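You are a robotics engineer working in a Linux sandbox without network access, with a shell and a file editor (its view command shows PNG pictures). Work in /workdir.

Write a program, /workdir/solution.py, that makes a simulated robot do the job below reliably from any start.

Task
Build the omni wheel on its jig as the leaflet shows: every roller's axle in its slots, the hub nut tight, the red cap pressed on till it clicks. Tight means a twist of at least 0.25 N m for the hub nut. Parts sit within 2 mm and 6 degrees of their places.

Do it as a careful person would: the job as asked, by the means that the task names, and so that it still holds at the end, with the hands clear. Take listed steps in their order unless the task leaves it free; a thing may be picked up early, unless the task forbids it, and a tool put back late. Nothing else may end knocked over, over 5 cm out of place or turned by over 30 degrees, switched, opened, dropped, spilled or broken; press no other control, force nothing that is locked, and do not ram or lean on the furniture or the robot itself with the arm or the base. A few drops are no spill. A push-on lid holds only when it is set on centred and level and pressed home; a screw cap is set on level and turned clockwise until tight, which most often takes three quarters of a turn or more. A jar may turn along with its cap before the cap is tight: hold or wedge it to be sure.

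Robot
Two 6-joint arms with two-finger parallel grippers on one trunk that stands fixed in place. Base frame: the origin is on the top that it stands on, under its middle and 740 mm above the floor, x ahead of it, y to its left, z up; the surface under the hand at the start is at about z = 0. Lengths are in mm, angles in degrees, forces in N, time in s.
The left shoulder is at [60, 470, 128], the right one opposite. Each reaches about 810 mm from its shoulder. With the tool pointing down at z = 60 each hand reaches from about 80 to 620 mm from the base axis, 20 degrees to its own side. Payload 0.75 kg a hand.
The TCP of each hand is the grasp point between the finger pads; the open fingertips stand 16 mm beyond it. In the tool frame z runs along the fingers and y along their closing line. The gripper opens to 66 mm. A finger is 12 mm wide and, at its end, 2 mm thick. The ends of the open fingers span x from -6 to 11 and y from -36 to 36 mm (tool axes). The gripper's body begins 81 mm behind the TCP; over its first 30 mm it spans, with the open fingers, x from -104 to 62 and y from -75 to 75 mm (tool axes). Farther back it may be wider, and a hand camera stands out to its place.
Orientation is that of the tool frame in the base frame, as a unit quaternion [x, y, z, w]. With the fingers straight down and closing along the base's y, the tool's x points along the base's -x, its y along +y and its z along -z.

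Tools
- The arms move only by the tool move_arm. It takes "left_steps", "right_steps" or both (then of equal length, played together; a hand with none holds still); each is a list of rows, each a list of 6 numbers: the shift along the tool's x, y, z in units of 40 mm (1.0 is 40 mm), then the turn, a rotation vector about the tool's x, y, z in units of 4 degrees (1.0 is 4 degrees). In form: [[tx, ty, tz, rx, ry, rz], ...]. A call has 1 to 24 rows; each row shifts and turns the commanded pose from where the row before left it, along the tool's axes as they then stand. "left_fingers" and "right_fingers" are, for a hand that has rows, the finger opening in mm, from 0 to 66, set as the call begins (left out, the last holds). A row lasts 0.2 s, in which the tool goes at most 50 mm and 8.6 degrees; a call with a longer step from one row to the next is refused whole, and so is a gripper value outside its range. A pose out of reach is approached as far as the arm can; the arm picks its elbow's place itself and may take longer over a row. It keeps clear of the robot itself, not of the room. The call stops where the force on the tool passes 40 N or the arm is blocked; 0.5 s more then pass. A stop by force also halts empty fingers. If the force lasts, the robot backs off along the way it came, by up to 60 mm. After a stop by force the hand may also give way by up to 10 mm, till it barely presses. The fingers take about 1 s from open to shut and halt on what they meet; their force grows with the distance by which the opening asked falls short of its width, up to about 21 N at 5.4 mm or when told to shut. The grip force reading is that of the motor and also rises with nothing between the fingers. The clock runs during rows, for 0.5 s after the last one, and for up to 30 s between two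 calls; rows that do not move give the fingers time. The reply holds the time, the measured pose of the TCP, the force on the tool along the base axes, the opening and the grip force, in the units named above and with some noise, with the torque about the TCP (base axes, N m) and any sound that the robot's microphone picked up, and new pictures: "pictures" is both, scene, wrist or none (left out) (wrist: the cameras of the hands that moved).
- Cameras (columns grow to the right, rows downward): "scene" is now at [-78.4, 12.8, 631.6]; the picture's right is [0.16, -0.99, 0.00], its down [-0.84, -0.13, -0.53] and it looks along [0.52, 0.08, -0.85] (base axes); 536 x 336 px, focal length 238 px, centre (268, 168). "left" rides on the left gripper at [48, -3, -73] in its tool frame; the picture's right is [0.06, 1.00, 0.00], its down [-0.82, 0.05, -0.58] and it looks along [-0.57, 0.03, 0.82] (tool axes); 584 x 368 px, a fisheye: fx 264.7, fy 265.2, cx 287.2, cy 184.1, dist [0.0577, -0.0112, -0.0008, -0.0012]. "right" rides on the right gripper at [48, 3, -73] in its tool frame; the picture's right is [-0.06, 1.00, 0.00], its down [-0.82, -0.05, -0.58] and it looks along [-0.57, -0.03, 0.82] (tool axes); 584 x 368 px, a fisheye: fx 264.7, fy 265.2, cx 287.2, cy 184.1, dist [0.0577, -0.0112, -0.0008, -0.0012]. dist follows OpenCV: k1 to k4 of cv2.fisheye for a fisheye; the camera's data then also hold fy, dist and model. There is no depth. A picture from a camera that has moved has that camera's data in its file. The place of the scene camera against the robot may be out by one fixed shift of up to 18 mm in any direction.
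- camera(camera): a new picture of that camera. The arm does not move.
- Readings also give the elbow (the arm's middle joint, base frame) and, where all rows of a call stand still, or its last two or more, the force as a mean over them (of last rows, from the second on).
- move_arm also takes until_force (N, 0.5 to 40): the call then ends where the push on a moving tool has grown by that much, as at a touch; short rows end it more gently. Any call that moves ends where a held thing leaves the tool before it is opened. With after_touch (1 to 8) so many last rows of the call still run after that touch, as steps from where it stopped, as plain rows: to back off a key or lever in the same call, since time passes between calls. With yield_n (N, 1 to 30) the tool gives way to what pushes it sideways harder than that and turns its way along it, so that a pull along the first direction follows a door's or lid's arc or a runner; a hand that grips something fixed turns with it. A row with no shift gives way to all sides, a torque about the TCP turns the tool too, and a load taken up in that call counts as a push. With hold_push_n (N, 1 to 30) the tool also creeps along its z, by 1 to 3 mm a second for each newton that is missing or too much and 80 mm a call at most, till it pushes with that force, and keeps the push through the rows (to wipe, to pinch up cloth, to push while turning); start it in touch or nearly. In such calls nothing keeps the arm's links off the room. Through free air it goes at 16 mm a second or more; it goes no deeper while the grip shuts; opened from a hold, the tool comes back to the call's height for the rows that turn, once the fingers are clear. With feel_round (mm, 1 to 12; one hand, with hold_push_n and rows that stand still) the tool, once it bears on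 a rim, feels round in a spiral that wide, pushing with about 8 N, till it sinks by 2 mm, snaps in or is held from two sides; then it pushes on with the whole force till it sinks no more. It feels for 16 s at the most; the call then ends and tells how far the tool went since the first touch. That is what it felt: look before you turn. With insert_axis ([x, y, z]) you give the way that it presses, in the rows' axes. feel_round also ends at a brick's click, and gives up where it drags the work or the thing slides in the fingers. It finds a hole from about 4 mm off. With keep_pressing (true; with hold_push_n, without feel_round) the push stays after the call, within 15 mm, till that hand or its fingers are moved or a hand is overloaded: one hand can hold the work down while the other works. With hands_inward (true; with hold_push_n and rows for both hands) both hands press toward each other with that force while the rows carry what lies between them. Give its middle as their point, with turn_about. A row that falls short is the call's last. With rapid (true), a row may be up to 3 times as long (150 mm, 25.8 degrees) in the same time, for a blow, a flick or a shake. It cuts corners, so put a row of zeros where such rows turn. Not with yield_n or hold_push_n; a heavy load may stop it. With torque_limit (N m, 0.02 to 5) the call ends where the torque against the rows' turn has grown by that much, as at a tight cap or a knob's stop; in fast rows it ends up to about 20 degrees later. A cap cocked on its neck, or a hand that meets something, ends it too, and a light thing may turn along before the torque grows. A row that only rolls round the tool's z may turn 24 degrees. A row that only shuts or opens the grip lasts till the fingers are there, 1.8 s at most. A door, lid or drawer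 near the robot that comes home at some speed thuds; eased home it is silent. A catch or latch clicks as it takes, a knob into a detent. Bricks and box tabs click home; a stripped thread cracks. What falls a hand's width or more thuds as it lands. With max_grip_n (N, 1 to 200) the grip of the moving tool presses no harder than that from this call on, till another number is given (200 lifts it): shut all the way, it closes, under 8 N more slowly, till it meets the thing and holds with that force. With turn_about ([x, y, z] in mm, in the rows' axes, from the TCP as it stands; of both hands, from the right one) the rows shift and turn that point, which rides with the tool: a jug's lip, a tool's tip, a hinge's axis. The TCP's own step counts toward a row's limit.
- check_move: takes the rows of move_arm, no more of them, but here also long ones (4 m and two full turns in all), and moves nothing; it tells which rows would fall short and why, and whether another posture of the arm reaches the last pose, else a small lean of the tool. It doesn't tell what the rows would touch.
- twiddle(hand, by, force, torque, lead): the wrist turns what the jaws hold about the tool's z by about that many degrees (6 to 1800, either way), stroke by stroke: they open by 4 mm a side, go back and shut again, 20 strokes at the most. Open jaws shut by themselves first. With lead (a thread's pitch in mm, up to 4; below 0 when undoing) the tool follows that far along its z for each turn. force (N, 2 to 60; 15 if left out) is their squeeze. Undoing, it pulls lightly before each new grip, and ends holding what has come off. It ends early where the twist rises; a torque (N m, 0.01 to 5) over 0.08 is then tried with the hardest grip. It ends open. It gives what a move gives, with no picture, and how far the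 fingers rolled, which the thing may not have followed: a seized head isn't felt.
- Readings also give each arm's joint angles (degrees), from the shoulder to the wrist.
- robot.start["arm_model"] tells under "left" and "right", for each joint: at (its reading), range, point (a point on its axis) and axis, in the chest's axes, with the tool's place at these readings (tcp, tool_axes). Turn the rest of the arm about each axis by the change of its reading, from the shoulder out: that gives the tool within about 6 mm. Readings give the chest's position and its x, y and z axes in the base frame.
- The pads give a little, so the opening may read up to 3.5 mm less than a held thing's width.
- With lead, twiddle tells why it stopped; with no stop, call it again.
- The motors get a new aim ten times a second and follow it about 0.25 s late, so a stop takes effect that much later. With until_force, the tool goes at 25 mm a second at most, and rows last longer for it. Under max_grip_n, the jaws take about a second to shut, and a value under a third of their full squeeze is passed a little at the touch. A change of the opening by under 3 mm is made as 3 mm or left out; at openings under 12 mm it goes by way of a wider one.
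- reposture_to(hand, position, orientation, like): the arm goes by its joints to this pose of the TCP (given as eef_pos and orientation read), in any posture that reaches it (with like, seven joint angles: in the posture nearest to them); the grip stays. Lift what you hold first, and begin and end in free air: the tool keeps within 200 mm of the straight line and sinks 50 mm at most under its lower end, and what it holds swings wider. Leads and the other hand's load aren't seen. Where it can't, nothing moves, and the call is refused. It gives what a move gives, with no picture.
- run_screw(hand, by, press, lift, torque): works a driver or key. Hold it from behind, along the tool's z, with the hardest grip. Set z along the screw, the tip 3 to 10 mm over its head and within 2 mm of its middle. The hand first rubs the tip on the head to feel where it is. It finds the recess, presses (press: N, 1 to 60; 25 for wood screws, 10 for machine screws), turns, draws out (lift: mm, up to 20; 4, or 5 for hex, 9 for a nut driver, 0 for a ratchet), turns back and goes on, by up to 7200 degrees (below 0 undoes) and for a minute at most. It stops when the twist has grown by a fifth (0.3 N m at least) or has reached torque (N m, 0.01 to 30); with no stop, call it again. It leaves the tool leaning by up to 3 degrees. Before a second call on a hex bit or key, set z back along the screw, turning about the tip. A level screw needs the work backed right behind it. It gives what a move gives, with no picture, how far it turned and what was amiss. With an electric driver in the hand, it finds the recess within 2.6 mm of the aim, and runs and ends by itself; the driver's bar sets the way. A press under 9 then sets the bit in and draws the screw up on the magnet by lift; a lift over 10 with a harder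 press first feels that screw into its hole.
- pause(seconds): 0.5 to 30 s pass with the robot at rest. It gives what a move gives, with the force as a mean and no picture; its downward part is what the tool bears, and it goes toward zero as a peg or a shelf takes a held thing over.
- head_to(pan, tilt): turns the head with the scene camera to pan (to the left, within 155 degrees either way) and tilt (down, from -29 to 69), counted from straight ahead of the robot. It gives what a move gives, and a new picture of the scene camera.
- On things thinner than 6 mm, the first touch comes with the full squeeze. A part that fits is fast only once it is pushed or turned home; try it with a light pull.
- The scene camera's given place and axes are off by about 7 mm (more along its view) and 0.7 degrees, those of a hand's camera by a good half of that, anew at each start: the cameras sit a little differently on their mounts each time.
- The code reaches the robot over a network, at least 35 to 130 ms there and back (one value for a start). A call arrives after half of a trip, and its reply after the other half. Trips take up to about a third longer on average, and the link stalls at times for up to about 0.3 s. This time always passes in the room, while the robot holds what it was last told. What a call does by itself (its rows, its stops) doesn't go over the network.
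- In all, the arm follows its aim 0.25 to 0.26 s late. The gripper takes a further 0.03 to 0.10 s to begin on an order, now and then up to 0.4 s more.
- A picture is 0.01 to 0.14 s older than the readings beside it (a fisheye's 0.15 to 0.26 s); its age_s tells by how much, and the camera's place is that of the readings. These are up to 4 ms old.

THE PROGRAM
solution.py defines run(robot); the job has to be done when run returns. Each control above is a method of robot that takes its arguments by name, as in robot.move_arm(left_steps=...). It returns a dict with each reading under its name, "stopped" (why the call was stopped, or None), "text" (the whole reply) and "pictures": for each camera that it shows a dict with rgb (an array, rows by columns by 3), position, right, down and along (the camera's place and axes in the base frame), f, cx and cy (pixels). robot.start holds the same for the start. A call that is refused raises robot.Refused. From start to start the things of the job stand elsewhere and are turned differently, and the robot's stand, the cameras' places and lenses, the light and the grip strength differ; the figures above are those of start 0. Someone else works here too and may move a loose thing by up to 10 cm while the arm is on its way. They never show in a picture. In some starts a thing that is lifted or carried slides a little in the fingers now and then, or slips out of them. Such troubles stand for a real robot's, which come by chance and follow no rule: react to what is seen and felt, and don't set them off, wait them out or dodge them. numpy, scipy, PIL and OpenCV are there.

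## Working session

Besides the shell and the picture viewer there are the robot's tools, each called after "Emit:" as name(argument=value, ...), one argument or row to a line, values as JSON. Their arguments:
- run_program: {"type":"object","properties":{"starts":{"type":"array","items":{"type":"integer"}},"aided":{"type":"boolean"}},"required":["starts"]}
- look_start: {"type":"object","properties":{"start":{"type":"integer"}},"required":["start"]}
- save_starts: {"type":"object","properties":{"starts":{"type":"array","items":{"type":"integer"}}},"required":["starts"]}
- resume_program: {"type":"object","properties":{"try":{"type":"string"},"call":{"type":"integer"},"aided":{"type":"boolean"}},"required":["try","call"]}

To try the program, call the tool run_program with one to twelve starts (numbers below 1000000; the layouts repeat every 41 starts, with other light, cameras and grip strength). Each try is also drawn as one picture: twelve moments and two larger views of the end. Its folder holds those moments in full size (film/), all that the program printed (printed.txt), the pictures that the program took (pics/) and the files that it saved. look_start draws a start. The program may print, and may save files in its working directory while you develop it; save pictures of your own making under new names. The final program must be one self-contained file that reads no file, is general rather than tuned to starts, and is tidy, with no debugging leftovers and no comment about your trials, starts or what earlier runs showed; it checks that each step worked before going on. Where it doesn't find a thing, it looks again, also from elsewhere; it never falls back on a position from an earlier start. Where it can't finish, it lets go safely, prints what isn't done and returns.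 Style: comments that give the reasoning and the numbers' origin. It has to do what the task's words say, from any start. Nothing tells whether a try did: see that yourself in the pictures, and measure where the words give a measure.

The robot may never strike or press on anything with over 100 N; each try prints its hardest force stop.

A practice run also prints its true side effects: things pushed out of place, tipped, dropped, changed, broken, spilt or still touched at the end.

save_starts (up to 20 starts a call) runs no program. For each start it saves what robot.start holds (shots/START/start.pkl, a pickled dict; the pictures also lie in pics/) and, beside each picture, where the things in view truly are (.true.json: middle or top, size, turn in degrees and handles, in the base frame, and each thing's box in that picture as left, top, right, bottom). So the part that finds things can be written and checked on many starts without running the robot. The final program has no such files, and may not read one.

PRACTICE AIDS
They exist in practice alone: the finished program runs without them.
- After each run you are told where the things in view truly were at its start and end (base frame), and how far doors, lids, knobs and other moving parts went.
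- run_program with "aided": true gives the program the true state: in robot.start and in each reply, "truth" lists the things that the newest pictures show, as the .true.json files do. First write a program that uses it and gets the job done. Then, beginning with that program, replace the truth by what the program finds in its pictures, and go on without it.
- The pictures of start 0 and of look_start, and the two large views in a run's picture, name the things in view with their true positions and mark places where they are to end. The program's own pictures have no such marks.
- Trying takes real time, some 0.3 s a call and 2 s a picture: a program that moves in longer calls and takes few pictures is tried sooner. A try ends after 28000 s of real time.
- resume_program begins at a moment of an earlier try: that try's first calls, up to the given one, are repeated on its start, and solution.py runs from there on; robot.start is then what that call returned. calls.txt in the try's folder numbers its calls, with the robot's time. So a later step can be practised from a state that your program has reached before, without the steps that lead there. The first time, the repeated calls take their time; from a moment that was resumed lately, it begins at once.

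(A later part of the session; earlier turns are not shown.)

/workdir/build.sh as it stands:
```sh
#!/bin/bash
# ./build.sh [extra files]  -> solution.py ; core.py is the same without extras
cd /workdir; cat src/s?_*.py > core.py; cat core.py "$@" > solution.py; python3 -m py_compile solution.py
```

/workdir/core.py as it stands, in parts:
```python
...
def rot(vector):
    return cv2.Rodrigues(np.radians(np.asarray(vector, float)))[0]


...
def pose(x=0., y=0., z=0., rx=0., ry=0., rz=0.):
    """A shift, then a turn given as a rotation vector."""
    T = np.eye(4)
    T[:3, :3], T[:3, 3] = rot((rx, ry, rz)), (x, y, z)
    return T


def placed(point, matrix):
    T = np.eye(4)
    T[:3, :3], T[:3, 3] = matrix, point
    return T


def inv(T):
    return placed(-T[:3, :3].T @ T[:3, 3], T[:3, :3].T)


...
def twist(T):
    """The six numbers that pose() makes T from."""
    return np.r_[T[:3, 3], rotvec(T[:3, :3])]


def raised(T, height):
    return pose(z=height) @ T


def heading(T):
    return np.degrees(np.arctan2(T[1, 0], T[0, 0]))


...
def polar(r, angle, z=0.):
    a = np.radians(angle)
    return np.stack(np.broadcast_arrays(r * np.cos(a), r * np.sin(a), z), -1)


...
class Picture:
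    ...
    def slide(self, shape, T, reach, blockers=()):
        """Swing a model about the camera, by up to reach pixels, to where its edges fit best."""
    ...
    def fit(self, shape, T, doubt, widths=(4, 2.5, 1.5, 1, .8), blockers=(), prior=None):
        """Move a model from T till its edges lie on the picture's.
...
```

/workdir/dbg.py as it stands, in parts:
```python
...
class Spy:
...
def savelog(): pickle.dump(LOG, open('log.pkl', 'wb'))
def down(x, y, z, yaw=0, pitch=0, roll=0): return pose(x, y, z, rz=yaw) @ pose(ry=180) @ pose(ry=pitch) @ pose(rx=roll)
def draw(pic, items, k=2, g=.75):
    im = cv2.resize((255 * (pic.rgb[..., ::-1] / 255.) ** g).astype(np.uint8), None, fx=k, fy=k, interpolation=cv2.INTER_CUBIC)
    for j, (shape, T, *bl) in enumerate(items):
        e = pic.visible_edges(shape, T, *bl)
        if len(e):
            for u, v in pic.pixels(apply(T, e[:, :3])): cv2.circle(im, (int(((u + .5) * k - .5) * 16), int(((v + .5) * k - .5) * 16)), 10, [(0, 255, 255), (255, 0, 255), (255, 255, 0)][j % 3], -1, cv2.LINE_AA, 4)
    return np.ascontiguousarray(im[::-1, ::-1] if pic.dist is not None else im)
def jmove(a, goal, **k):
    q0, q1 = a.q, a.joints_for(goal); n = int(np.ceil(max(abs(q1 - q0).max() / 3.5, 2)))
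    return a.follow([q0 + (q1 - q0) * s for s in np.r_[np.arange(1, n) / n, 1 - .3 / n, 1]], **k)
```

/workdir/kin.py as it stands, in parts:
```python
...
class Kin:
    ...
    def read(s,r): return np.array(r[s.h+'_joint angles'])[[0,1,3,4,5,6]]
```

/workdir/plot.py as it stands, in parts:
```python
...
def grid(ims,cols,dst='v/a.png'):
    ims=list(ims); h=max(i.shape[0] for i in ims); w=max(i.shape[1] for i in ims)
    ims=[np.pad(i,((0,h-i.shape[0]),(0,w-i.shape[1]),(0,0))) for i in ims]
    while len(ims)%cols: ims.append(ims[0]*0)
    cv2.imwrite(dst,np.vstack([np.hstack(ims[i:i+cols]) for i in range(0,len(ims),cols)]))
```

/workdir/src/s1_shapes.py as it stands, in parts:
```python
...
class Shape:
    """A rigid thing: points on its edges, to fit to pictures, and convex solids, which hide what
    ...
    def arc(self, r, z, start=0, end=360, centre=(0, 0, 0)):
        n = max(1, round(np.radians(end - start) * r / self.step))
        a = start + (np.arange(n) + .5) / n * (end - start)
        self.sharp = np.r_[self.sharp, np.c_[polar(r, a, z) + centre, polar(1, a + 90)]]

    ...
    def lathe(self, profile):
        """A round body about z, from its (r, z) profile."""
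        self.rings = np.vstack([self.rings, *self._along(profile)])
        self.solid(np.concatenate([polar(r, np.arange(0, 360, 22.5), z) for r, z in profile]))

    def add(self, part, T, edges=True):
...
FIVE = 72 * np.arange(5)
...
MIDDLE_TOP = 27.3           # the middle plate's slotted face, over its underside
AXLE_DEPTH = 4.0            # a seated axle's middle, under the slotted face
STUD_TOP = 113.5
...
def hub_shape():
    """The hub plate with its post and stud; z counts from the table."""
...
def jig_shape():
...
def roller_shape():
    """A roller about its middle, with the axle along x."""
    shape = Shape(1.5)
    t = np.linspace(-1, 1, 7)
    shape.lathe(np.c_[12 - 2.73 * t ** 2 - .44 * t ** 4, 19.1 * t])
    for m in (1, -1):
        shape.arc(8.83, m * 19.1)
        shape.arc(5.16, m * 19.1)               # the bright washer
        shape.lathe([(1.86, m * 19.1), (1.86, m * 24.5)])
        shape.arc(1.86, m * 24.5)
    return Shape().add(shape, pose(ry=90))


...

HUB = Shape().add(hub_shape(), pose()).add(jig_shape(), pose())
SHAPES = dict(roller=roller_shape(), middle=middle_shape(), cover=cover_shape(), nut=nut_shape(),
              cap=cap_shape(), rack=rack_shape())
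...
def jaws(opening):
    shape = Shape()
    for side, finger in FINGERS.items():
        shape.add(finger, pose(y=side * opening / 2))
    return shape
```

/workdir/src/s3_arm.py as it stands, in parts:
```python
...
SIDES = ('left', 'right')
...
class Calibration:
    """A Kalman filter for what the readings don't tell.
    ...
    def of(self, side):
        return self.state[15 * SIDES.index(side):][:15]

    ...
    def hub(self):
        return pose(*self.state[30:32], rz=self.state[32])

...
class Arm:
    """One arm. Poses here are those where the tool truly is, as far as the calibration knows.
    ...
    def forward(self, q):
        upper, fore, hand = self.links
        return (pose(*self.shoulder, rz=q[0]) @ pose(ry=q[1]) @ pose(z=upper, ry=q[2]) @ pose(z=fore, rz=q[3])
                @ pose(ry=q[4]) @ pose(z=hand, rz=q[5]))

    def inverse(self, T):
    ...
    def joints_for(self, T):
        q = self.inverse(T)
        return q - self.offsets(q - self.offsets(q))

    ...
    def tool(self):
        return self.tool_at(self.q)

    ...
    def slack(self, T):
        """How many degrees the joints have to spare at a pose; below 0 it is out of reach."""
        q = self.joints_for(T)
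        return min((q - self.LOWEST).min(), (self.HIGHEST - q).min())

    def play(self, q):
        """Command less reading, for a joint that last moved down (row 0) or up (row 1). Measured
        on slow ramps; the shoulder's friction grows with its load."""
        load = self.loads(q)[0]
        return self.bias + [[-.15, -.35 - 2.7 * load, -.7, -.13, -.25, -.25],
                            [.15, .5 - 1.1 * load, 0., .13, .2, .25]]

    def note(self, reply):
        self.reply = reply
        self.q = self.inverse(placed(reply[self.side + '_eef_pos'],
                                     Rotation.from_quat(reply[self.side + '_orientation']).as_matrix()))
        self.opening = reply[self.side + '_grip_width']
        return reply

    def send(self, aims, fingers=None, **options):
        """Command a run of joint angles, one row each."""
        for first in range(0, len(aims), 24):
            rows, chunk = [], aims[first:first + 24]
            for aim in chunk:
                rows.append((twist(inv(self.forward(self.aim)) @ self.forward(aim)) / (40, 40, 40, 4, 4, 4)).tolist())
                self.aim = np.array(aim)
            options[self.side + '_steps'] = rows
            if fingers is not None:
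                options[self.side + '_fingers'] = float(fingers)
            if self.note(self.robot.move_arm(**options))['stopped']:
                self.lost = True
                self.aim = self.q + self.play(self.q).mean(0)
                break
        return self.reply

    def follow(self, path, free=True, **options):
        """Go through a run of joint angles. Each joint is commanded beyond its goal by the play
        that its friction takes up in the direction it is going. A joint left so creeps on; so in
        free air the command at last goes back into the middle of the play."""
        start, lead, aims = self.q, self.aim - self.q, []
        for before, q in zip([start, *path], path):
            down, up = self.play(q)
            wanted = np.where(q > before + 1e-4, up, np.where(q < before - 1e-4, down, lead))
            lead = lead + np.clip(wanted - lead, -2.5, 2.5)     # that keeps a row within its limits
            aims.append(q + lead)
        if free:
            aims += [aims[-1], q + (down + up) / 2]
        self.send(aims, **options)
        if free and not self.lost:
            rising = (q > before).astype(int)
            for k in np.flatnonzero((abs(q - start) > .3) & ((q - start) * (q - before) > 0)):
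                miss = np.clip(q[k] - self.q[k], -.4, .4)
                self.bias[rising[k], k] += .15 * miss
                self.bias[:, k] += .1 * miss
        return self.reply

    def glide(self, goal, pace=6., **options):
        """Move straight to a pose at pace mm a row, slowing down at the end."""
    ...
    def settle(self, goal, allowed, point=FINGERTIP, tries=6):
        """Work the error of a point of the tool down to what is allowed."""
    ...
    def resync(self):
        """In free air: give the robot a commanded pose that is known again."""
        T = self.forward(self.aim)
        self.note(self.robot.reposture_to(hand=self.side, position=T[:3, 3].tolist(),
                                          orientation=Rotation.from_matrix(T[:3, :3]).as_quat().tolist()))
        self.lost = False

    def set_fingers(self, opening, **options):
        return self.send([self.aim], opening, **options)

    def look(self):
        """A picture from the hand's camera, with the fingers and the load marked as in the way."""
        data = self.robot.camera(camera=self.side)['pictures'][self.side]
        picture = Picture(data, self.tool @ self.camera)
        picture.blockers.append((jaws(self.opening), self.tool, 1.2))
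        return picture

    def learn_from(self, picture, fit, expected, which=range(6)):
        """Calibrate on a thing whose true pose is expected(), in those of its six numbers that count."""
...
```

Emit:
run_program(
  starts=[0],
  aided=true,
)

```text
start 0: the program ran to its end; ended at 285 s after 173 calls; force stops 0; side effects: none; picture: runs/010_start0/film.png
truly, at the start (base frame, mm): rubber roller middle [140.0, 326.0, 12.0], turned -132.0 degrees; rubber roller middle [132.0, -23.0, 12.0], turned 171.0 degrees; rubber roller middle [180.0, 188.0, 12.0], turned -50.0 degrees; rubber roller middle [126.0, 107.0, 12.0], turned 104.0 degrees; rubber roller middle [456.0, 156.0, 12.0], turned -92.0 degrees; rubber roller middle [445.0, 42.0, 12.0], turned -78.0 degrees; rubber roller middle [259.0, 2.0, 12.0], turned 170.0 degrees; rubber roller middle [386.0, -205.0, 12.0], turned 171.0 degrees; rubber roller middle [405.0, 187.0, 12.0], turned 119.0 degrees; rubber roller middle [387.0, 67.0, 12.0], turned 96.0 degrees; middle plate middle [465.0, 496.0, 18.0], turned -142.0 degrees; cover plate middle [201.0, -244.0, 9.0], turned -140.0 degrees; hub nut middle [516.0, -193.0, 6.0], turned -17.0 degrees; thread cap middle [292.0, 201.0, 7.0], turned -89.0 degrees; hub plate middle [298.0, 100.0, 66.0], turned -90.0 degrees; roller rack middle [340.0, -70.0, 10.0], turned -90.0 degrees
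truly, at the end (base frame, mm): rubber roller middle [259.0, 70.0, 44.0], turned -54.0 degrees; rubber roller middle [317.0, 52.0, 44.0], turned -162.0 degrees; rubber roller middle [351.0, 100.0, 44.0], turned -89.0 degrees; rubber roller middle [316.0, 148.0, 44.0], turned 162.0 degrees; rubber roller middle [456.0, 156.0, 12.0], turned -92.0 degrees; rubber roller middle [445.0, 42.0, 12.0], turned -78.0 degrees; rubber roller middle [259.0, 129.0, 44.0], turned 54.0 degrees; rubber roller middle [386.0, -205.0, 12.0], turned 171.0 degrees; rubber roller middle [405.0, 187.0, 12.0], turned 119.0 degrees; rubber roller middle [387.0, 67.0, 12.0], turned 96.0 degrees; cover plate middle [201.0, -244.0, 9.0], turned -140.0 degrees; hub nut middle [516.0, -193.0, 6.0], turned -17.0 degrees; thread cap middle [292.0, 201.0, 7.0], turned -89.0 degrees; hub plate middle [298.0, 100.0, 66.0], turned -90.0 degrees; roller rack middle [340.0, 270.0, 10.0], turned -90.0 degrees; roller rack middle [340.0, -70.0, 10.0], turned -90.0 degrees
```

```bash
cd /workdir; cat runs/010_start0/out.txt
```

```text
fingers 0.8939934968948364 [-0.83  1.25  3.84 -0.26 -0.28 -0.26] [0.13 0.13 0.37 0.3  0.25 0.23]
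 hub 0.77 762 [ 5.92  2.74 -1.12  0.92  0.38 -3.72] True [-0.    0.01 -0.02  0.02  0.01 -0.  ]
 hub 0.78 704 [-2.09  0.02  0.54  0.36  0.38  0.03] True [-0.06 -0.07  0.19  0.1  -0.01 -0.01]
 hub 0.75 699 [ 0.12  0.27  0.57 -0.05  0.18  0.15] True [ 0.03  0.02  0.31 -0.02  0.09  0.08]
 hub 0.73 735 [ 0.43  0.67  0.98 -0.03 -0.31 -0.04] True [ 0.07  0.09  0.09 -0.07 -0.08 -0.03]
cal [ 0.05  0.04 -0.13  0.17  1.24 -1.81 -0.01 -0.05  0.2  -0.96  1.35 -3.63  0.13 -0.18  0.04] [296.91 100.1  180.19]
roller 0 0.81 [ 1.73 -1.55  5.44 -0.73 -1.8  -0.47]
 grasp err [-0.27 -0.12  0.05 -0.3  -0.06  0.02]
 held 23.2 0.87 [-0.65 -0.1  -0.47  0.    1.03 -0.05] [0.21 0.09 0.42 0.1  0.75 0.34]
 slack 42.10321781284138 [-67.87  35.9   79.11   9.    64.88 -15.81]
 hub 0.81 414 [-0.07  0.15  0.42  0.04 -0.03  0.08] True [ 0.02  0.08  0.25  0.05 -0.03  0.06]
 held 0.8 [-0.29 -0.03  0.48 -0.    0.89  0.13]
 hub 0.78 374 [-0.3   0.04  0.88 -0.64  0.81  0.56] True [-0.24 -0.18  0.55 -0.48  0.67  0.46]
 held 0.66 [ 0.62  0.    1.19 -0.   -3.78  0.4 ]
 hover [ 0.26 -0.2  55.51] [-1.3, 5.8, 6.8] 45
 down [ 0.73 -0.42 52.86] [-4.6, 7.6, 26.3]
 down [ 0.75 -0.43 52.32] [-5.1, 5.8, 27.0]
 held 0.71 [-1.22  0.11  1.31  0.04 -9.04  1.24] ([259.0, 68.0, 49.0], -55.0, 19)
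 hub 0.75 597 [ 0.16  0.08  0.03  0.28 -0.1   0.6 ] True [ 0.09  0.07  0.04  0.22 -0.08  0.5 ]
 placed 0.44 [-0.85  0.37 42.79  1.01 -1.31 -3.37] ([259.0, 69.0, 50.0], -53.0, 17) 52
roller 1 0.86 [ 4.59  1.36  5.37  0.5  -0.73  0.01]
 grasp err [ 0.55 -0.3   1.17 -0.34 -0.51  0.18]
 held 23.0 0.87 [ 0.49 -0.   -0.37  0.    0.42  0.05] [0.2  0.09 0.41 0.1  0.7  0.35]
 slack 29.067069383183693 [-59.34  48.93  56.75   1.68  81.39 -75.94]
 hub 0.78 421 [ 0.73 -0.28  0.61  0.02  0.14  0.63] True [ 0.51 -0.2   0.39 -0.01  0.11  0.55]
 held 0.77 [-0.01  0.15  0.18 -0.    0.62 -0.16]
 hub 0.7 391 [-0.18  0.33  0.19  0.16  0.17  1.08] True [-0.13  0.22  0.12  0.12  0.16  0.95]
 held 0.82 [ 0.01 -0.04 -0.05 -0.   -0.24 -0.  ]
 hover [-0.22  0.12 50.36] [2.5, -3.3, 0.6] 71
 down [-0.89 -0.35 46.75] [-0.8, -0.5, 17.2]
 down [-1.14 -0.51 46.42] [-4.1, 3.9, 17.0]
 held 0.86 [-0.17 -0.11  0.08  0.    0.34  0.26] ([319.0, 52.0, 43.0], -160.0, 7)
 hub 0.73 579 [-0.44 -0.24 -0.33 -0.13  0.27  0.96] True [-0.35 -0.22 -0.26 -0.12  0.22  0.86]
 placed 0.87 [-0.56 -0.2  48.15 -0.21 -0.3  -0.2 ] ([318.0, 52.0, 44.0], -161.0, 7) 78
roller 2 0.82 [-2.73 -3.29  5.69 -1.25 -0.16  0.55]
 grasp err [ 0.44  0.72  0.68 -0.14  0.11  0.39]
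 held 23.0 0.87 [-0.08 -0.12 -0.65  0.    0.54 -0.32] [0.2  0.09 0.42 0.1  0.69 0.34]
 slack 35.627729881452964 [-49.63  42.37  68.05  -6.72  72.99  43.63]
 hub 0.8 365 [ 0.27  0.43  0.26  0.02 -0.36  0.99] True [ 0.09  0.18  0.14  0.04 -0.27  0.9 ]
 held 0.79 [-0.07  0.01 -0.05 -0.    0.08  0.07]
 hub 0.75 364 [ 0.94 -0.42  1.71 -0.69 -3.35 -0.52] False [ 0.94 -0.42  1.71 -0.69 -3.35 -0.52]
 held 0.75 [-0.25 -0.06  0.83 -0.   -5.38  0.18]
 hover [-0.1   0.02 53.58] [-2.5, 2.8, 4.1] 103
 down [ 0.08 -0.33 51.98] [-3.3, 6.1, 25.3]
 down [-0.  -0.5 51.5] [-2.0, 6.4, 27.9]
 held 0.76 [ -0.85  -0.29   2.28  -0.01 -10.7    0.49] ([354.0, 98.0, 47.0], -88.0, 20)
 hub 0.73 521 [-0.27  0.67 -0.51  0.14 -0.16 -0.47] True [-0.18  0.53 -0.44  0.13 -0.15 -0.43]
 placed 0.54 [ 1.57  0.48 42.92  3.16  0.27  4.83] ([351.0, 99.0, 50.0], -90.0, 17) 110
roller 3 0.83 [-0.1   3.21  4.71  1.2   1.18  0.34]
 grasp err [ 0.18  0.71  0.64 -0.15  0.12  0.06]
 held 23.2 0.94 [ 1.23  0.17  0.19  0.   -1.56 -0.  ] [0.2  0.09 0.4  0.1  0.66 0.32]
 slack 40.750558656068094 [-48.52  25.96  95.04  -7.49  52.75 -25.37]
 hub 0.78 426 [ 0.15  0.42 -0.08  0.01 -0.29 -0.49] True [ 0.24  0.3  -0.05  0.02 -0.24 -0.43]
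 held 0.71 [ 0.24 -0.01  0.4   0.   -0.27  0.41]
 hub 0.73 398 [-0.25  0.41 -0.01  0.11 -0.14 -1.34] True [-0.11  0.28  0.02  0.12 -0.1  -1.22]
 held 0.79 [-0.03  0.01  0.15 -0.    0.36 -0.24]
 hover [ 0.06 -0.03 51.78] [1.1, -2.9, 0.5] 129
 down [ 0.39  0.32 47.36] [-4.0, 5.1, 16.4]
 down [ 0.2   0.15 46.87] [-7.3, 10.4, 20.5]
 held 0.82 [-0.14 -0.03  0.   -0.   -0.42 -0.48] ([319.0, 148.0, 43.0], 160.0, 9)
 hub 0.7 571 [-0.08  0.57  0.14  0.25  0.02 -1.4 ] True [-0.04  0.48  0.09  0.24  0.03 -1.29]
 placed 0.86 [ 0.71  0.52 48.3  -0.08  0.53  0.01] ([317.0, 148.0, 44.0], 161.0, 10) 136
roller 4 0.79 [ 4.54  0.63  4.77  0.09 -0.82  0.75]
 grasp err [ 0.14  0.39  1.31 -0.17  0.11  0.11]
 held 23.0 0.8 [0.31 0.22 0.23 0.   0.79 0.12] [0.2  0.1  0.43 0.1  0.71 0.35]
 slack 37.40467994139697 [-63.29  22.37 100.48   5.88  49.4   60.69]
 hub 0.72 372 [-0.83  0.19  0.12  0.14 -0.26 -1.19] True [-0.54  0.09  0.07  0.13 -0.23 -1.13]
 held 0.72 [-0.18  0.02 -0.03 -0.    0.33 -0.01]
 hub 0.8 344 [-0.61  0.04  0.5   0.35  0.67  0.83] True [-0.57  0.04  0.31  0.28  0.59  0.78]
 held 0.77 [-0.06  0.01  0.28  0.    8.38 -0.32]
 hover [ 0.02  0.42 54.7 ] [-1.5, 3.4, 13.6] 165
 down [-0.62 -0.48 45.95] [-5.3, 5.0, 24.7]
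 down [-0.84 -0.52 45.14] [-6.1, 7.7, 25.2]
 held 0.77 [ 0.14 -0.06  1.58  0.    1.84 -0.12] ([257.0, 130.0, 42.0], 55.0, 18)
 hub 0.71 516 [ 0.35  0.69 -0.03  0.34 -0.13  0.07] True [ 0.27  0.58 -0.02  0.31 -0.12  0.07]
 placed 0.76 [-0.74  0.27 47.56  0.56 -3.2  -0.31] ([259.0, 129.0, 44.0], 54.0, 2) 172
```

```bash
cd /workdir; cat > mm.py <<'E'
import sys,cv2,glob,numpy as np
from plot import grid
# mm.py RUN cols scale x0,y0,x1,y1 ids...   (box in units of the 584x368 picture, turned upright)
d,cols,k,box=sys.argv[1:5]; out=[]
for i in sys.argv[5:]:
    f=sorted(glob.glob(f'{d}/{i}*.[pj][np]g'))[0]; im=cv2.imread(f)
    if 'pics/' in f and 'scene' not in f: im=im[::-1,::-1]
    s=round(im.shape[1]/584)
    if box!='-': b=[int(x)*s for x in box.split(',')]; im=im[b[1]:b[3],b[0]:b[2]]
    im=cv2.resize(np.ascontiguousarray(im),None,fx=float(k)/s,fy=float(k)/s,interpolation=cv2.INTER_CUBIC if float(k)>s else cv2.INTER_AREA); cv2.putText(im,f.split('/')[-1][:-4],(4,14),0,.5,(0,255,255),1); out.append(im)
grid(out,int(cols))
E
rm -f v/a.png; python3 mm.py runs/010_start0 3 2 150,110,430,340 d002 d004 d005 d009 d010 d011
```

```text
(no output)
```

View /workdir/v/a.png

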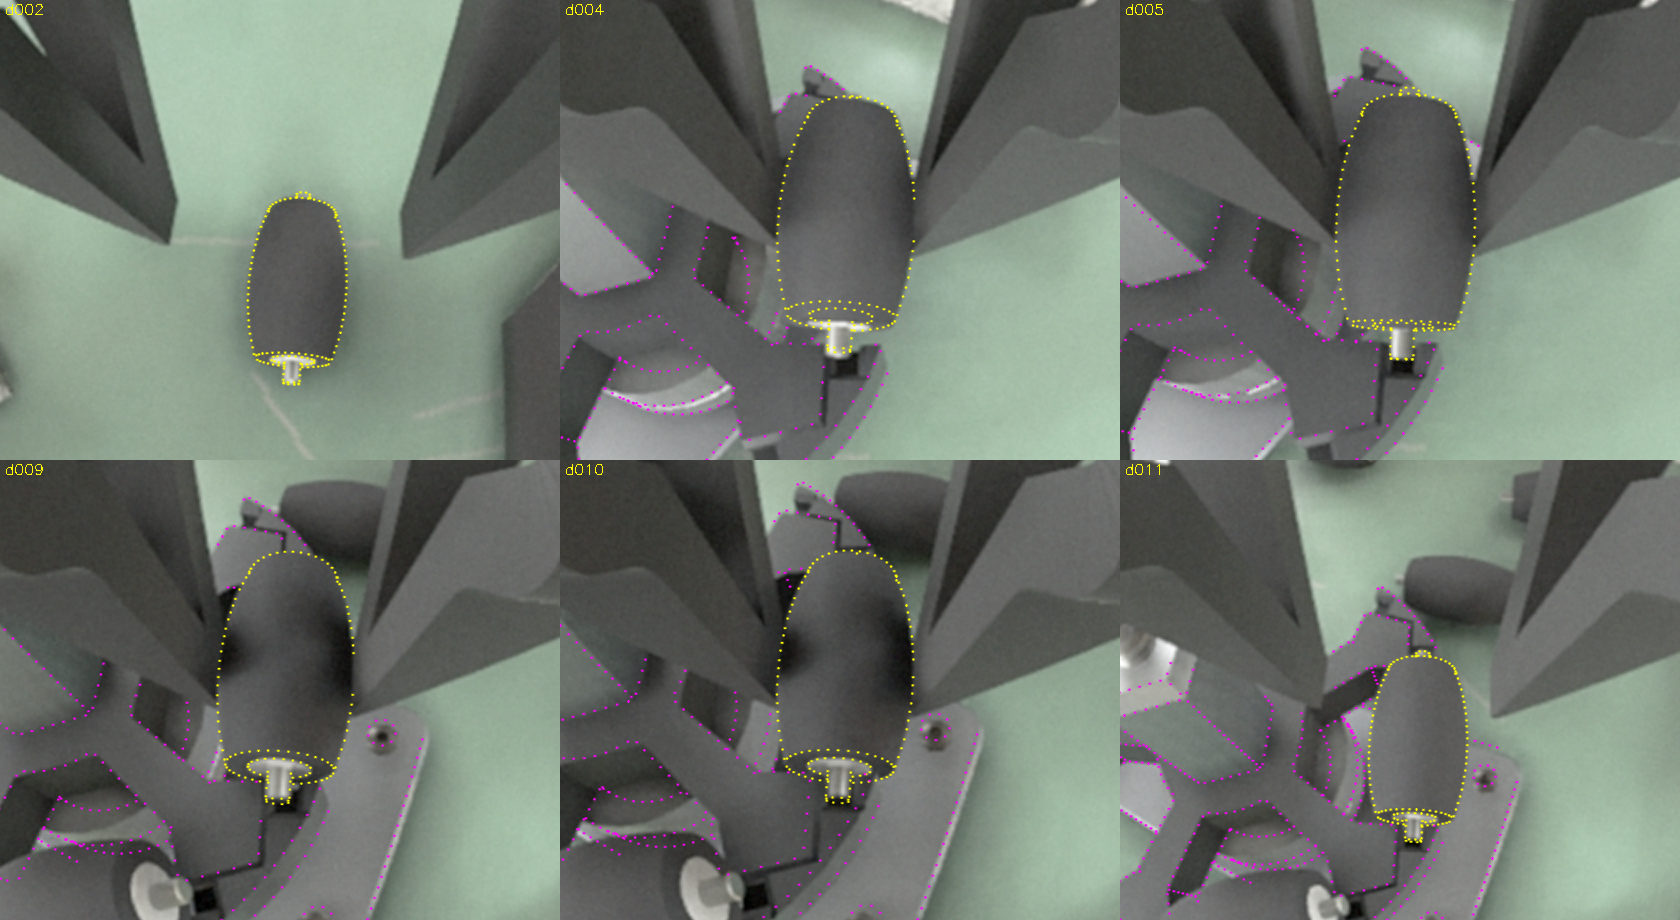

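```bash
cd /workdir; python3 - <<'E'
s=open('src/s1_shapes.py').read()
a=s.index("    shape.lathe(np.c_[12 - 2.73"); b=s.index("    return Shape().add(shape, pose(ry=90))")
s=s[:a]+'''    shape.lathe(np.c_[12.48 - 2.84 * t ** 2 - .46 * t ** 4, 19.87 * t])
    for m in (1, -1):
        shape.arc(9.18, m * 19.87)
        shape.arc(5.37, m * 19.87)              # the bright washer
        shape.lathe([(1.95, m * 19.87), (1.95, m * 25)])
        shape.arc(1.95, m * 25)
'''+s[b:]
s=s.replace("HUB = Shape().add(hub_shape(), pose()).add(jig_shape(), pose())","HUB, JIG = hub_shape(), jig_shape()").replace("AXLE_DEPTH = 4.0 ","AXLE_DEPTH = 3.2 ")
open('src/s1_shapes.py','w').write(s)
E
cat > ex.py <<'E'
OUT=open('out.txt','w')
def P(*a): print(*a,file=OUT,flush=True)
def T_of(t,z=None): return pose(*t['centre'][:2],t['centre'][2] if z is None else z,rz=t['yaw'])
N=[0]
def save(pic,*items): N[0]+=1; cv2.imwrite(f'd{N[0]:03d}.png',draw(pic,items)); return f'd{N[0]}'
NAME=dict(middle='middle plate',cover='cover plate',nut='hub nut',cap='thread cap',hub='hub plate')
def tr(robot,kind): return [(t['centre'],t['yaw'],t['tilt']) for t in robot.truth if t['name']==NAME[kind]]
def hubfit(a,pic,shape,reach=20):
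    cal=a.calibration; T=pic.slide(shape,cal.hub,reach); f=pic.fit(shape,T,(5,5,5,3,3,3)); d=twist(inv(cal.hub)@f.pose)
    ok=a.learn_from(pic,f,lambda:cal.hub); P(' hub',round(f.score,2),f.count,d,ok); return f
def calib(a,shape):
    H=a.calibration.hub[:3,3]; w=a.inverse(a.calibration.hub@pose(z=150,ry=180))[0]; far=max(0,np.hypot(*(H-a.shoulder)[:2])-480)*.2
    for k,(yaw,pitch,roll,z) in enumerate([(0,0,0,190),(80,8,10,170),(-80,12,-8,165),(0,25,0,160)]):
        g=down(H[0],H[1],z,w+yaw,pitch,roll)@pose(x=15); g=placed(g[:3,3],rot(polar(-far,w+90))@g[:3,:3]); jmove(a,g); pic=a.look()
        if k==0:
            S=jaws(a.opening); pic.blockers.clear(); T=pic.slide(S,a.tool,16); f=pic.fit(S,T,(3,3,3,1,1,1)); a.learn_from(pic,f,lambda:a.tool); pic.blockers.append((S,a.tool,1.2))
        f=hubfit(a,pic,shape,reach=60 if k<2 else 30)
    P('cal',a.calibration.of(a.side),a.calibration.state[30:])
def pick(robot,a,kind,X,zg,pitch,xo,opening):
    S=SHAPES[kind]; w=a.inverse(X@pose(z=150,ry=180))[0]
    gr=lambda X:pose(*X[:3,3])@pose(z=zg,rz=w)@pose(ry=180+pitch)@pose(-xo,0,-14.9)
    jmove(a,raised(gr(X),160),fingers=opening); a.glide(raised(gr(X),60),20); pic=a.look(); fs=[]
    for t in range(0,72,12) if kind in('middle','cover') else (0,):
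        T=X@pose(rz=t); fs.append(pic.fit(S,pic.slide(S,T,50),(5,5,3,1,1,10)))
    f=max(fs,key=lambda f:f.score); P(kind,round(f.score,2),twist(inv(X)@f.pose),save(pic,(S,f.pose)))
    if kind in('middle','cover'): P(a.learn_from(pic,f,lambda:pose(*f.pose[:2,3],rz=heading(f.pose)),(2,3,4)),twist(f.pose))
    X=f.pose; a.glide(raised(gr(X),22),8); pic=a.look(); f=pic.fit(S,X,(2,2,2,1,1,2)); P(' again',round(f.score,2),twist(inv(X)@f.pose),save(pic,(S,f.pose))); X=f.pose
    if kind in('nut','cap'): X[2,3]=0
    g=gr(X); a.settle(raised(g,15),(.7,.7,4,.7,.7,2)); a.glide(g,3); a.settle(g,(.8,.8,1,.7,.7,2),tries=3)
    P(' grasp err',twist(inv(g)@a.tool)); a.set_fingers(0); held=inv(a.tool)@X; held[1,3]=0
    a.glide(raised(g,150+14.9-zg*0),12); return reheld(a,a.look(),S,held,True)
def reheld(a,pic,S,held,sv=False,bl=()):
    keep=pic.blockers; pic.blockers=[(jaws(a.opening),a.tool,.5)]
    f=pic.fit(S,a.tool@held,(2,2,2,3,3,2),blockers=bl); P(' held',a.opening,round(f.score,2),twist(inv(a.tool@held)@f.pose),np.sqrt(np.diag(f.spread)),save(pic,(S,f.pose,bl)) if sv else ''); pic.blockers=keep
    return inv(a.tool)@f.pose
def over(robot,a,kind,held,wheel,hs):
    S=SHAPES[kind]; cal=a.calibration; five=kind in('middle','cover'); w=a.inverse(cal.hub@pose(z=150,ry=180))[0]
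    turn=min(FIVE if five else range(0,360,5),key=lambda t:abs(a.inverse(cal.hub@pose(z=100,rz=t)@inv(held))[5])); hubT=cal.hub
    goal=lambda z:hubT@pose(z=z,rz=turn)@inv(held)
    P(' slack',a.slack(goal(140)),a.joints_for(goal(140))); jmove(a,goal(145))
    for h in hs:
        a.glide(goal(h),4); a.settle(goal(h),(.6,.6,2,.5,.5,1),held[:3,3])
        pic=a.look(); held=reheld(a,pic,S,held); pic.blockers.append((S,a.tool@held,1.5)); f=hubfit(a,pic,wheel,8); hubT=f.pose; pic.blockers.pop(); P(save(pic,(S,a.tool@held),(wheel,hubT,[(S,a.tool@held,1)])))
    st=lambda:(twist(inv(hubT@pose(rz=turn))@a.tool@held),a.reply[a.side+'_force'],a.reply[a.side+'_wrist_torque'],robot.n)
    a.settle(goal(h),(.5,.5,2,.4,.4,1),held[:3,3]); P(' hover',*st())
    return goal,st,held
def park(a): a.glide(raised(a.tool,60),12); jmove(a,down(280,a.shoulder[1]*1.02,260,0))
E
cat > e6.py <<'E'
def run(robot):
    robot=Spy(robot); cal=Calibration(); A={s:Arm(robot,s,cal) for s in SIDES}
    truth={t['name']:t for t in robot.truth}; hub=truth['hub plate']; cal.state[30:]=hub['centre'][0]+2,hub['centre'][1],180
    for s,m in(('left',1),('right',-1)): jmove(A[s],down(280,m*480,260,0)); A[s].resync()
    wheel=Shape().add(HUB,pose()).add(JIG,pose(),False)
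    for s in SIDES[::-1]: calib(A[s],wheel); park(A[s])
    for side,kind,zg,pitch,seat in(('left','middle',29,0,47),('right','cover',11,22,74.3)):
        a=A[side]; held=pick(robot,a,kind,T_of(truth[NAME[kind]],0),zg,pitch,3,66 if kind=='cover' else 58)
        goal,st,held=over(robot,a,kind,held,wheel,(122,99))
        for z in [z for z in (92,85,75,65,55) if z>seat+3]+[seat-1]: a.glide(goal(z),2,free=False); P(' down',z,*st())
        pic=a.look(); reheld(a,pic,SHAPES[kind],held,True); P(tr(robot,kind))
        a.follow([a.q]); a.set_fingers(66); a.glide(raised(a.tool,60),6); pic=a.look(); S=SHAPES[kind]
        f=pic.fit(S,cal.hub@pose(z=seat),(2,2,3,1,1,2),blockers=[(wheel,cal.hub,.3)]); P(' placed',f.score,twist(inv(cal.hub)@f.pose),tr(robot,kind),save(pic,(S,f.pose),(wheel,cal.hub,[(S,f.pose,.3)]))); wheel.add(S,pose(z=seat)); park(a)
    a=A['left']; held=pick(robot,a,'nut',T_of(truth['hub nut'],0),3,0,1,56)
    goal,st,held=over(robot,a,'nut',held,wheel,(135,119))
    for z in (113,109,105): a.glide(goal(z),1.5,free=False); P(' down',z,*st())
    pic=a.look(); reheld(a,pic,SHAPES['nut'],held,True); P(tr(robot,'nut'))
    for x in A.values(): x.robot=None
    pickle.dump((A,wheel,held,truth),open('state.pkl','wb')); P('calls',robot.n); savelog()
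E
./build.sh dbg.py ex.py e6.py
```

```text
(no output)
```

Emit:
run_program(
  starts=[1],
  aided=true,
)

```text
start 1: the program crashed; ended at 186 s after 90 calls; force stops 0; side effects: ow cover is still touched; picture: runs/011_start1/film.png
truly, at the start (base frame, mm): rubber roller middle [134.0, 135.0, 12.0], turned -8.0 degrees; rubber roller middle [353.0, 98.0, 12.0], turned -161.0 degrees; rubber roller middle [22.0, 279.0, 12.0], turned 9.0 degrees; rubber roller middle [363.0, 184.0, 12.0], turned -171.0 degrees; rubber roller middle [476.0, 435.0, 12.0], turned 104.0 degrees; rubber roller middle [227.0, -8.0, 12.0], turned 171.0 degrees; rubber roller middle [101.0, 51.0, 12.0], turned 52.0 degrees; rubber roller middle [93.0, -128.0, 12.0], turned -44.0 degrees; rubber roller middle [407.0, -222.0, 12.0], turned -178.0 degrees; rubber roller middle [334.0, -179.0, 12.0], turned 86.0 degrees; middle plate middle [331.0, 410.0, 18.0], turned -22.0 degrees; cover plate middle [211.0, -319.0, 9.0], turned 100.0 degrees; hub nut middle [379.0, 36.0, 6.0], turned 88.0 degrees; thread cap middle [236.0, 192.0, 7.0], turned 26.0 degrees; roller rack middle [290.0, -70.0, 10.0], turned -90.0 degrees; hub plate middle [248.0, 100.0, 66.0], turned -90.0 degrees
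truly, at the end (base frame, mm): rubber roller middle [134.0, 135.0, 12.0], turned -8.0 degrees; rubber roller middle [353.0, 98.0, 12.0], turned -161.0 degrees; rubber roller middle [22.0, 279.0, 12.0], turned 9.0 degrees; rubber roller middle [363.0, 184.0, 12.0], turned -171.0 degrees; rubber roller middle [476.0, 435.0, 12.0], turned 104.0 degrees; rubber roller middle [227.0, -8.0, 12.0], turned 171.0 degrees; rubber roller middle [101.0, 51.0, 12.0], turned 52.0 degrees; rubber roller middle [93.0, -128.0, 12.0], turned -44.0 degrees; rubber roller middle [407.0, -222.0, 12.0], turned -178.0 degrees; rubber roller middle [334.0, -179.0, 12.0], turned 86.0 degrees; middle plate middle [250.0, 100.0, 65.0], turned -90.0 degrees; cover plate middle [216.0, 3.0, 92.0], turned 125.0 degrees; hub nut middle [379.0, 36.0, 6.0], turned 88.0 degrees; thread cap middle [236.0, 192.0, 7.0], turned 26.0 degrees; hub plate middle [248.0, 100.0, 66.0], turned -90.0 degrees; roller rack middle [290.0, -70.0, 10.0], turned -90.0 degrees
Traceback (most recent call last):
  File "solution.py", line 824, in run
    goal,st,held=over(robot,a,kind,held,wheel,(122,99))
                 ~~~~^^^^^^^^^^^^^^^^^^^^^^^^^^^^^^^^^^
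  File "solution.py", line 810, in over
    a.glide(goal(h),4); a.settle(goal(h),(.6,.6,2,.5,.5,1),held[:3,3])
                        ~~~~~~~~^^^^^^^^^^^^^^^^^^^^^^^^^^^^^^^^^^^^^^
  File "solution.py", line 709, in settle
    self.follow([before + move + np.where(stuck * move > 0, stuck, 0)])
    ~~~~~~~~~~~^^^^^^^^^^^^^^^^^^^^^^^^^^^^^^^^^^^^^^^^^^^^^^^^^^^^^^^^
  File "solution.py", line 662, in follow
    self.send(aims, **options)
    ~~~~~~~~~^^^^^^^^^^^^^^^^^
  File "solution.py", line 644, in send
    if self.note(self.robot.move_arm(**options))['stopped']:
                 ~~~~~~~~~~~~~~~~~~~^^^^^^^^^^^
  File "solution.py", line 751, in g
    s.n += 1; r = f(**k); s.t = r.get('t', s.t)
                  ~^^^^^
Refused: row 1 steps farther than a row can; nothing moved
```

```bash
cd /workdir; cat runs/011_start1/out.txt
```

```text
 hub 0.77 502 [  8.21 -11.37   2.57  -2.67  -2.59  -4.29] True
 hub 0.82 467 [ 3.77 -2.07  0.87 -0.54 -0.71  0.42] True
 hub 0.79 450 [ 0.21 -0.91 -1.13 -0.42 -0.1  -0.05] True
 hub 0.77 625 [-0.16 -2.62  1.44  0.11 -0.05  0.16] True
cal [ 0.02  0.45 -0.79 -1.68  2.13 -4.19  0.13 -0.25 -0.23  0.08  0.72 -3.63  0.06 -0.09  0.24] [252.6   98.21 179.4 ]
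 hub 0.82 564 [-5.42  0.05 -6.89 -0.13  1.53 -1.14] True
 hub 0.83 522 [ 2.33 -2.92 -0.42 -0.48 -0.13 -0.12] True
 hub 0.8 526 [ 0.74  2.2   0.07  0.19 -0.35  0.44] True
 hub 0.85 545 [ 2.16 -2.06  0.79  0.24 -0.52  0.03] True
cal [ 0.36 -0.55 -0.48 -1.03  1.15 -0.85  0.18 -0.09  0.46 -0.77  3.55 -2.17  0.42 -0.45 -0.07] [249.67  99.47 179.65]
middle 0.89 [ 0.97  0.01  0.9   0.08 -0.11 53.45] d1
True [331.06 409.6    0.3    0.05  -0.08  31.48]
 again 0.9 [ 0.21 -0.3   0.19  0.08  0.16 -0.18] d2
 grasp err [-0.95 -0.5  -3.03 -0.28 -0.29 -0.05]
 held 38.0 0.86 [ 2.66 -1.57 -0.19 -0.3  -0.19  2.52] [0.08 0.07 0.13 0.16 0.16 0.07] d3
 slack 37.87747820140325 [-63.58  22.94  72.52   1.3   84.12  20.35]
 held 38.0 0.85 [-0.    0.03  0.08 -0.   -0.01  0.01] [0.08 0.07 0.14 0.16 0.16 0.07] 
 hub 0.84 39 [-0.22  2.31  0.33  2.49  0.18  0.1 ] True
d4
 held 38.0 0.86 [-0.06  0.04  0.09  0.02 -0.02  0.01] [0.08 0.07 0.14 0.16 0.16 0.07] 
 hub 0.97 25 [-1.47  3.63  1.64  3.34  2.36 -0.4 ] True
d5
 hover [-0.52 -0.9  99.32  0.1   0.21 -0.07] [0.1, 0.3, -2.3] [-0.07, -0.04, 0.01] 61
 down 92 [ 0.74 -0.09 89.83  0.23  0.31 -0.05] [0.1, -1.6, 2.3] [0.14, 0.04, 0.0] 62
 down 85 [ 2.07 -0.5  87.63 -0.27 -0.33  0.3 ] [5.0, -7.4, 1.9] [0.14, 0.0, 0.01] 63
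 down 75 [ 1.17 -0.31 74.72  0.21 -0.26 -0.08] [1.5, -1.6, 3.2] [0.16, 0.05, 0.06] 64
 down 65 [ 3.52 -1.24 70.05 -0.06 -0.69 -0.23] [2.3, -3.6, 16.7] [0.45, 0.46, 0.0] 65
 down 55 [ 4.63 -2.09 69.58 -0.92 -1.31 -0.12] [0.7, 3.1, 29.3] [0.62, 0.99, -0.21] 66
 down 46 [ 5.24 -2.73 68.84 -1.33 -2.07 -0.18] [-2.8, 8.0, 32.2] [0.68, 1.07, -0.13] 67
 held 38.0 0.83 [-2.24  2.15  0.11  4.05  4.11  0.16] [0.09 0.08 0.13 0.16 0.16 0.07] d6
[([249.0, 99.0, 87.0], -90.0, 2)]
 placed 0.8675830364227295 [-0.8   0.15 47.42 -0.12 -0.05 -0.3 ] [([250.0, 100.0, 65.0], -90.0, 0)] d7
cover 0.87 [-0.01  0.09  3.02  0.23 -0.03 54.08] d8
True [ 210.22 -319.77    0.95    0.32    0.33  154.09]
 again 0.87 [-0.09  0.27 -0.11  0.03 -0.12 -0.14] d9
 grasp err [-0.34  0.21  0.18  0.13 -0.1  -0.17]
 held 51.3 0.86 [ 0.3  -0.12 -0.24  0.2   0.3   0.07] [0.07 0.07 0.18 0.26 0.38 0.08] d10
 slack -13.163207870316352 [ 71.13  71.59   0.84   2.02 127.64   5.02]
```

```bash
cd /workdir; rm -f v/a.png; python3 mm.py runs/011_start1 3 1.25 80,60,500,368 d004 d005 d006 d007 d009 d010
```

```text
(no output)
```

View /workdir/v/a.png

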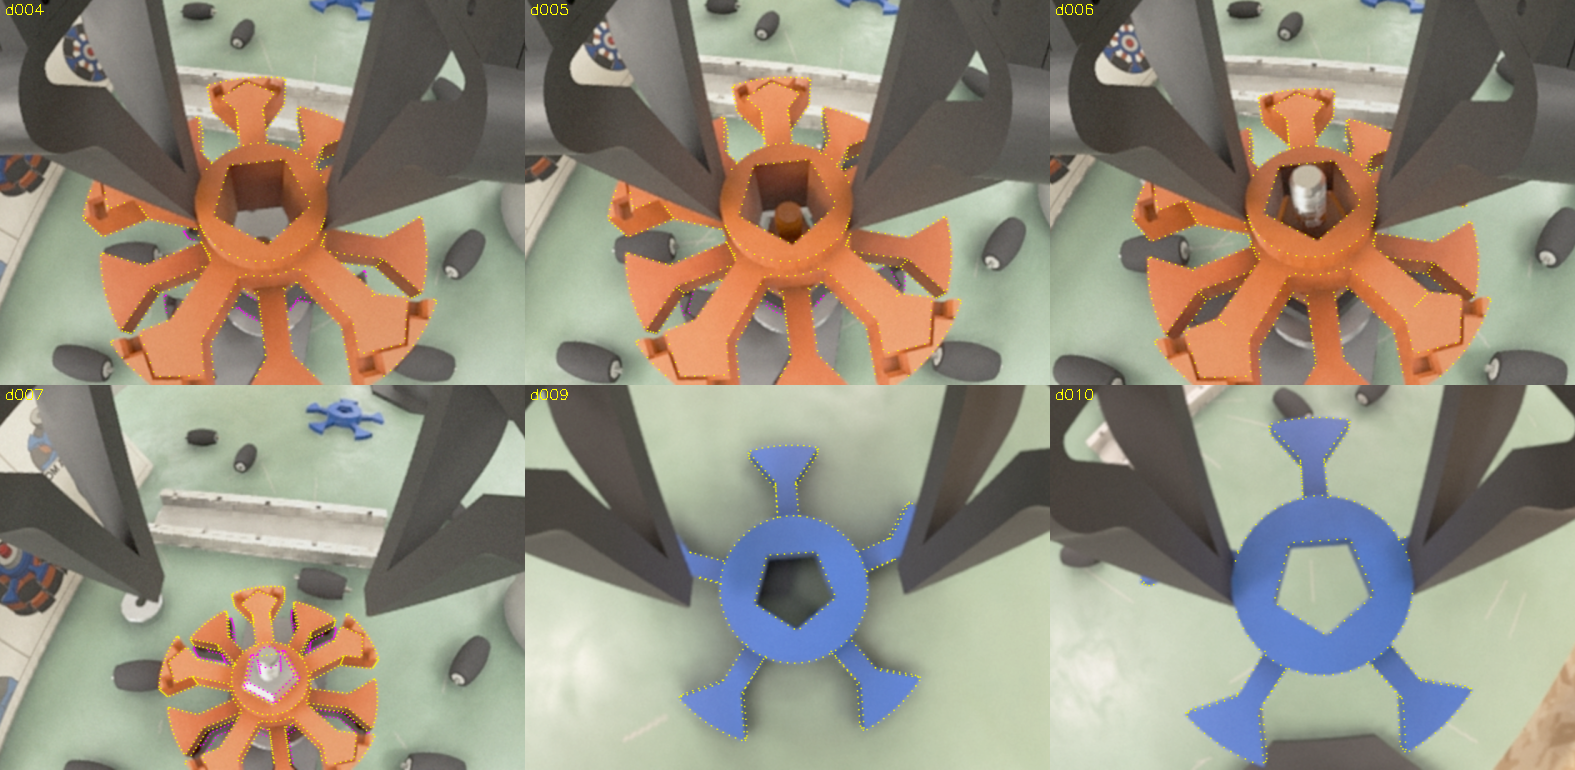

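```bash
cd /workdir; python3 - <<'E'
s=open('src/s3_arm.py').read()
a=s.index("    def send(self"); b=s.index("    def follow(self")
s=s[:a]+'''    def send(self, aims, fingers=None, **options):
        """Command a run of joint angles, one row each, or more where a row's limits ask for it."""
        rows = []
        for aim in aims:
            step = twist(inv(self.forward(self.aim)) @ self.forward(aim))
            n = int(max(np.linalg.norm(step[:3]) / 45, np.linalg.norm(step[3:]) / 8)) + 1
            for q in np.linspace(self.aim, aim, n + 1)[1:]:
                rows.append((twist(inv(self.forward(self.aim)) @ self.forward(q)) / (40, 40, 40, 4, 4, 4)).tolist())
                self.aim = q
        if fingers is not None:
            options[self.side + '_fingers'] = float(fingers)
        for first in range(0, len(rows), 24):
            options[self.side + '_steps'] = rows[first:first + 24]
            if self.note(self.robot.move_arm(**options))['stopped']:
                self.lost = True
                self.aim = self.q + self.play(self.q).mean(0)
                break
        return self.reply

'''+s[b:]
s=s.replace('''            wanted = np.where(q > before + 1e-4, up, np.where(q < before - 1e-4, down, lead))
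            lead = lead + np.clip(wanted - lead, -2.5, 2.5)     # that keeps a row within its limits
''','''            lead = np.where(q > before + 1e-4, up, np.where(q < before - 1e-4, down, lead))
''')
open('src/s3_arm.py','w').write(s)
s=open('ex.py').read()
s=s.replace("ok=a.learn_from(pic,f,lambda:cal.hub); P(' hub',round(f.score,2),f.count,d,ok); return f","ok=f.count>120 and a.learn_from(pic,f,lambda:cal.hub); P(' hub',round(f.score,2),f.count,d,ok)\n    if not ok: f.pose=cal.hub\n    return f")
open('ex.py','w').write(s)
s=open('e6.py').read()
s=s.replace("11,22,74.3","11.5,-24,74.3").replace("(92,85,75,65,55) if z>seat+3]+[seat-1]","(92,85,78) if z>seat+3]")
open('e6.py','w').write(s)
E
./build.sh dbg.py ex.py e6.py
```

```text
(no output)
```

Emit:
run_program(
  starts=[1],
  aided=true,
)

```text
start 1: the program crashed; ended at 249 s after 139 calls; force stops 0; side effects: ow nut is still touched; picture: runs/012_start1/film.png
truly, at the start (base frame, mm): rubber roller middle [134.0, 135.0, 12.0], turned -8.0 degrees; rubber roller middle [353.0, 98.0, 12.0], turned -161.0 degrees; rubber roller middle [22.0, 279.0, 12.0], turned 9.0 degrees; rubber roller middle [363.0, 184.0, 12.0], turned -171.0 degrees; rubber roller middle [476.0, 435.0, 12.0], turned 104.0 degrees; rubber roller middle [227.0, -8.0, 12.0], turned 171.0 degrees; rubber roller middle [101.0, 51.0, 12.0], turned 52.0 degrees; rubber roller middle [93.0, -128.0, 12.0], turned -44.0 degrees; rubber roller middle [407.0, -222.0, 12.0], turned -178.0 degrees; rubber roller middle [334.0, -179.0, 12.0], turned 86.0 degrees; middle plate middle [331.0, 410.0, 18.0], turned -22.0 degrees; cover plate middle [211.0, -319.0, 9.0], turned 100.0 degrees; hub nut middle [379.0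, 36.0, 6.0], turned 88.0 degrees; thread cap middle [236.0, 192.0, 7.0], turned 26.0 degrees; roller rack middle [290.0, -70.0, 10.0], turned -90.0 degrees; hub plate middle [248.0, 100.0, 66.0], turned -90.0 degrees
truly, at the end (base frame, mm): rubber roller middle [134.0, 135.0, 12.0], turned -8.0 degrees; rubber roller middle [353.0, 98.0, 12.0], turned -161.0 degrees; rubber roller middle [22.0, 279.0, 12.0], turned 9.0 degrees; rubber roller middle [363.0, 184.0, 12.0], turned -171.0 degrees; rubber roller middle [476.0, 435.0, 12.0], turned 104.0 degrees; rubber roller middle [227.0, -8.0, 12.0], turned 171.0 degrees; rubber roller middle [101.0, 51.0, 12.0], turned 52.0 degrees; rubber roller middle [93.0, -128.0, 12.0], turned -44.0 degrees; rubber roller middle [407.0, -222.0, 12.0], turned -178.0 degrees; rubber roller middle [334.0, -179.0, 12.0], turned 86.0 degrees; middle plate middle [250.0, 100.0, 65.0], turned -90.0 degrees; cover plate middle [250.0, 103.0, 91.0], turned 126.0 degrees; hub nut middle [250.0, 101.0, 111.0], turned 75.0 degrees; thread cap middle [236.0, 192.0, 7.0], turned 26.0 degrees; hub plate middle [248.0, 100.0, 66.0], turned -90.0 degrees; roller rack middle [290.0, -70.0, 10.0], turned -90.0 degrees
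Traceback (most recent call last):
  File "solution.py", line 838, in run
    pickle.dump((A,wheel,held,truth),open('state.pkl','wb')); P('calls',robot.n); savelog()
    ~~~~~~~~~~~^^^^^^^^^^^^^^^^^^^^^^^^^^^^^^^^^^^^^^^^^^^^^
_pickle.PicklingError: Can't pickle <class '<run_path>.Arm'>: import of module '<run_path>' failed
```

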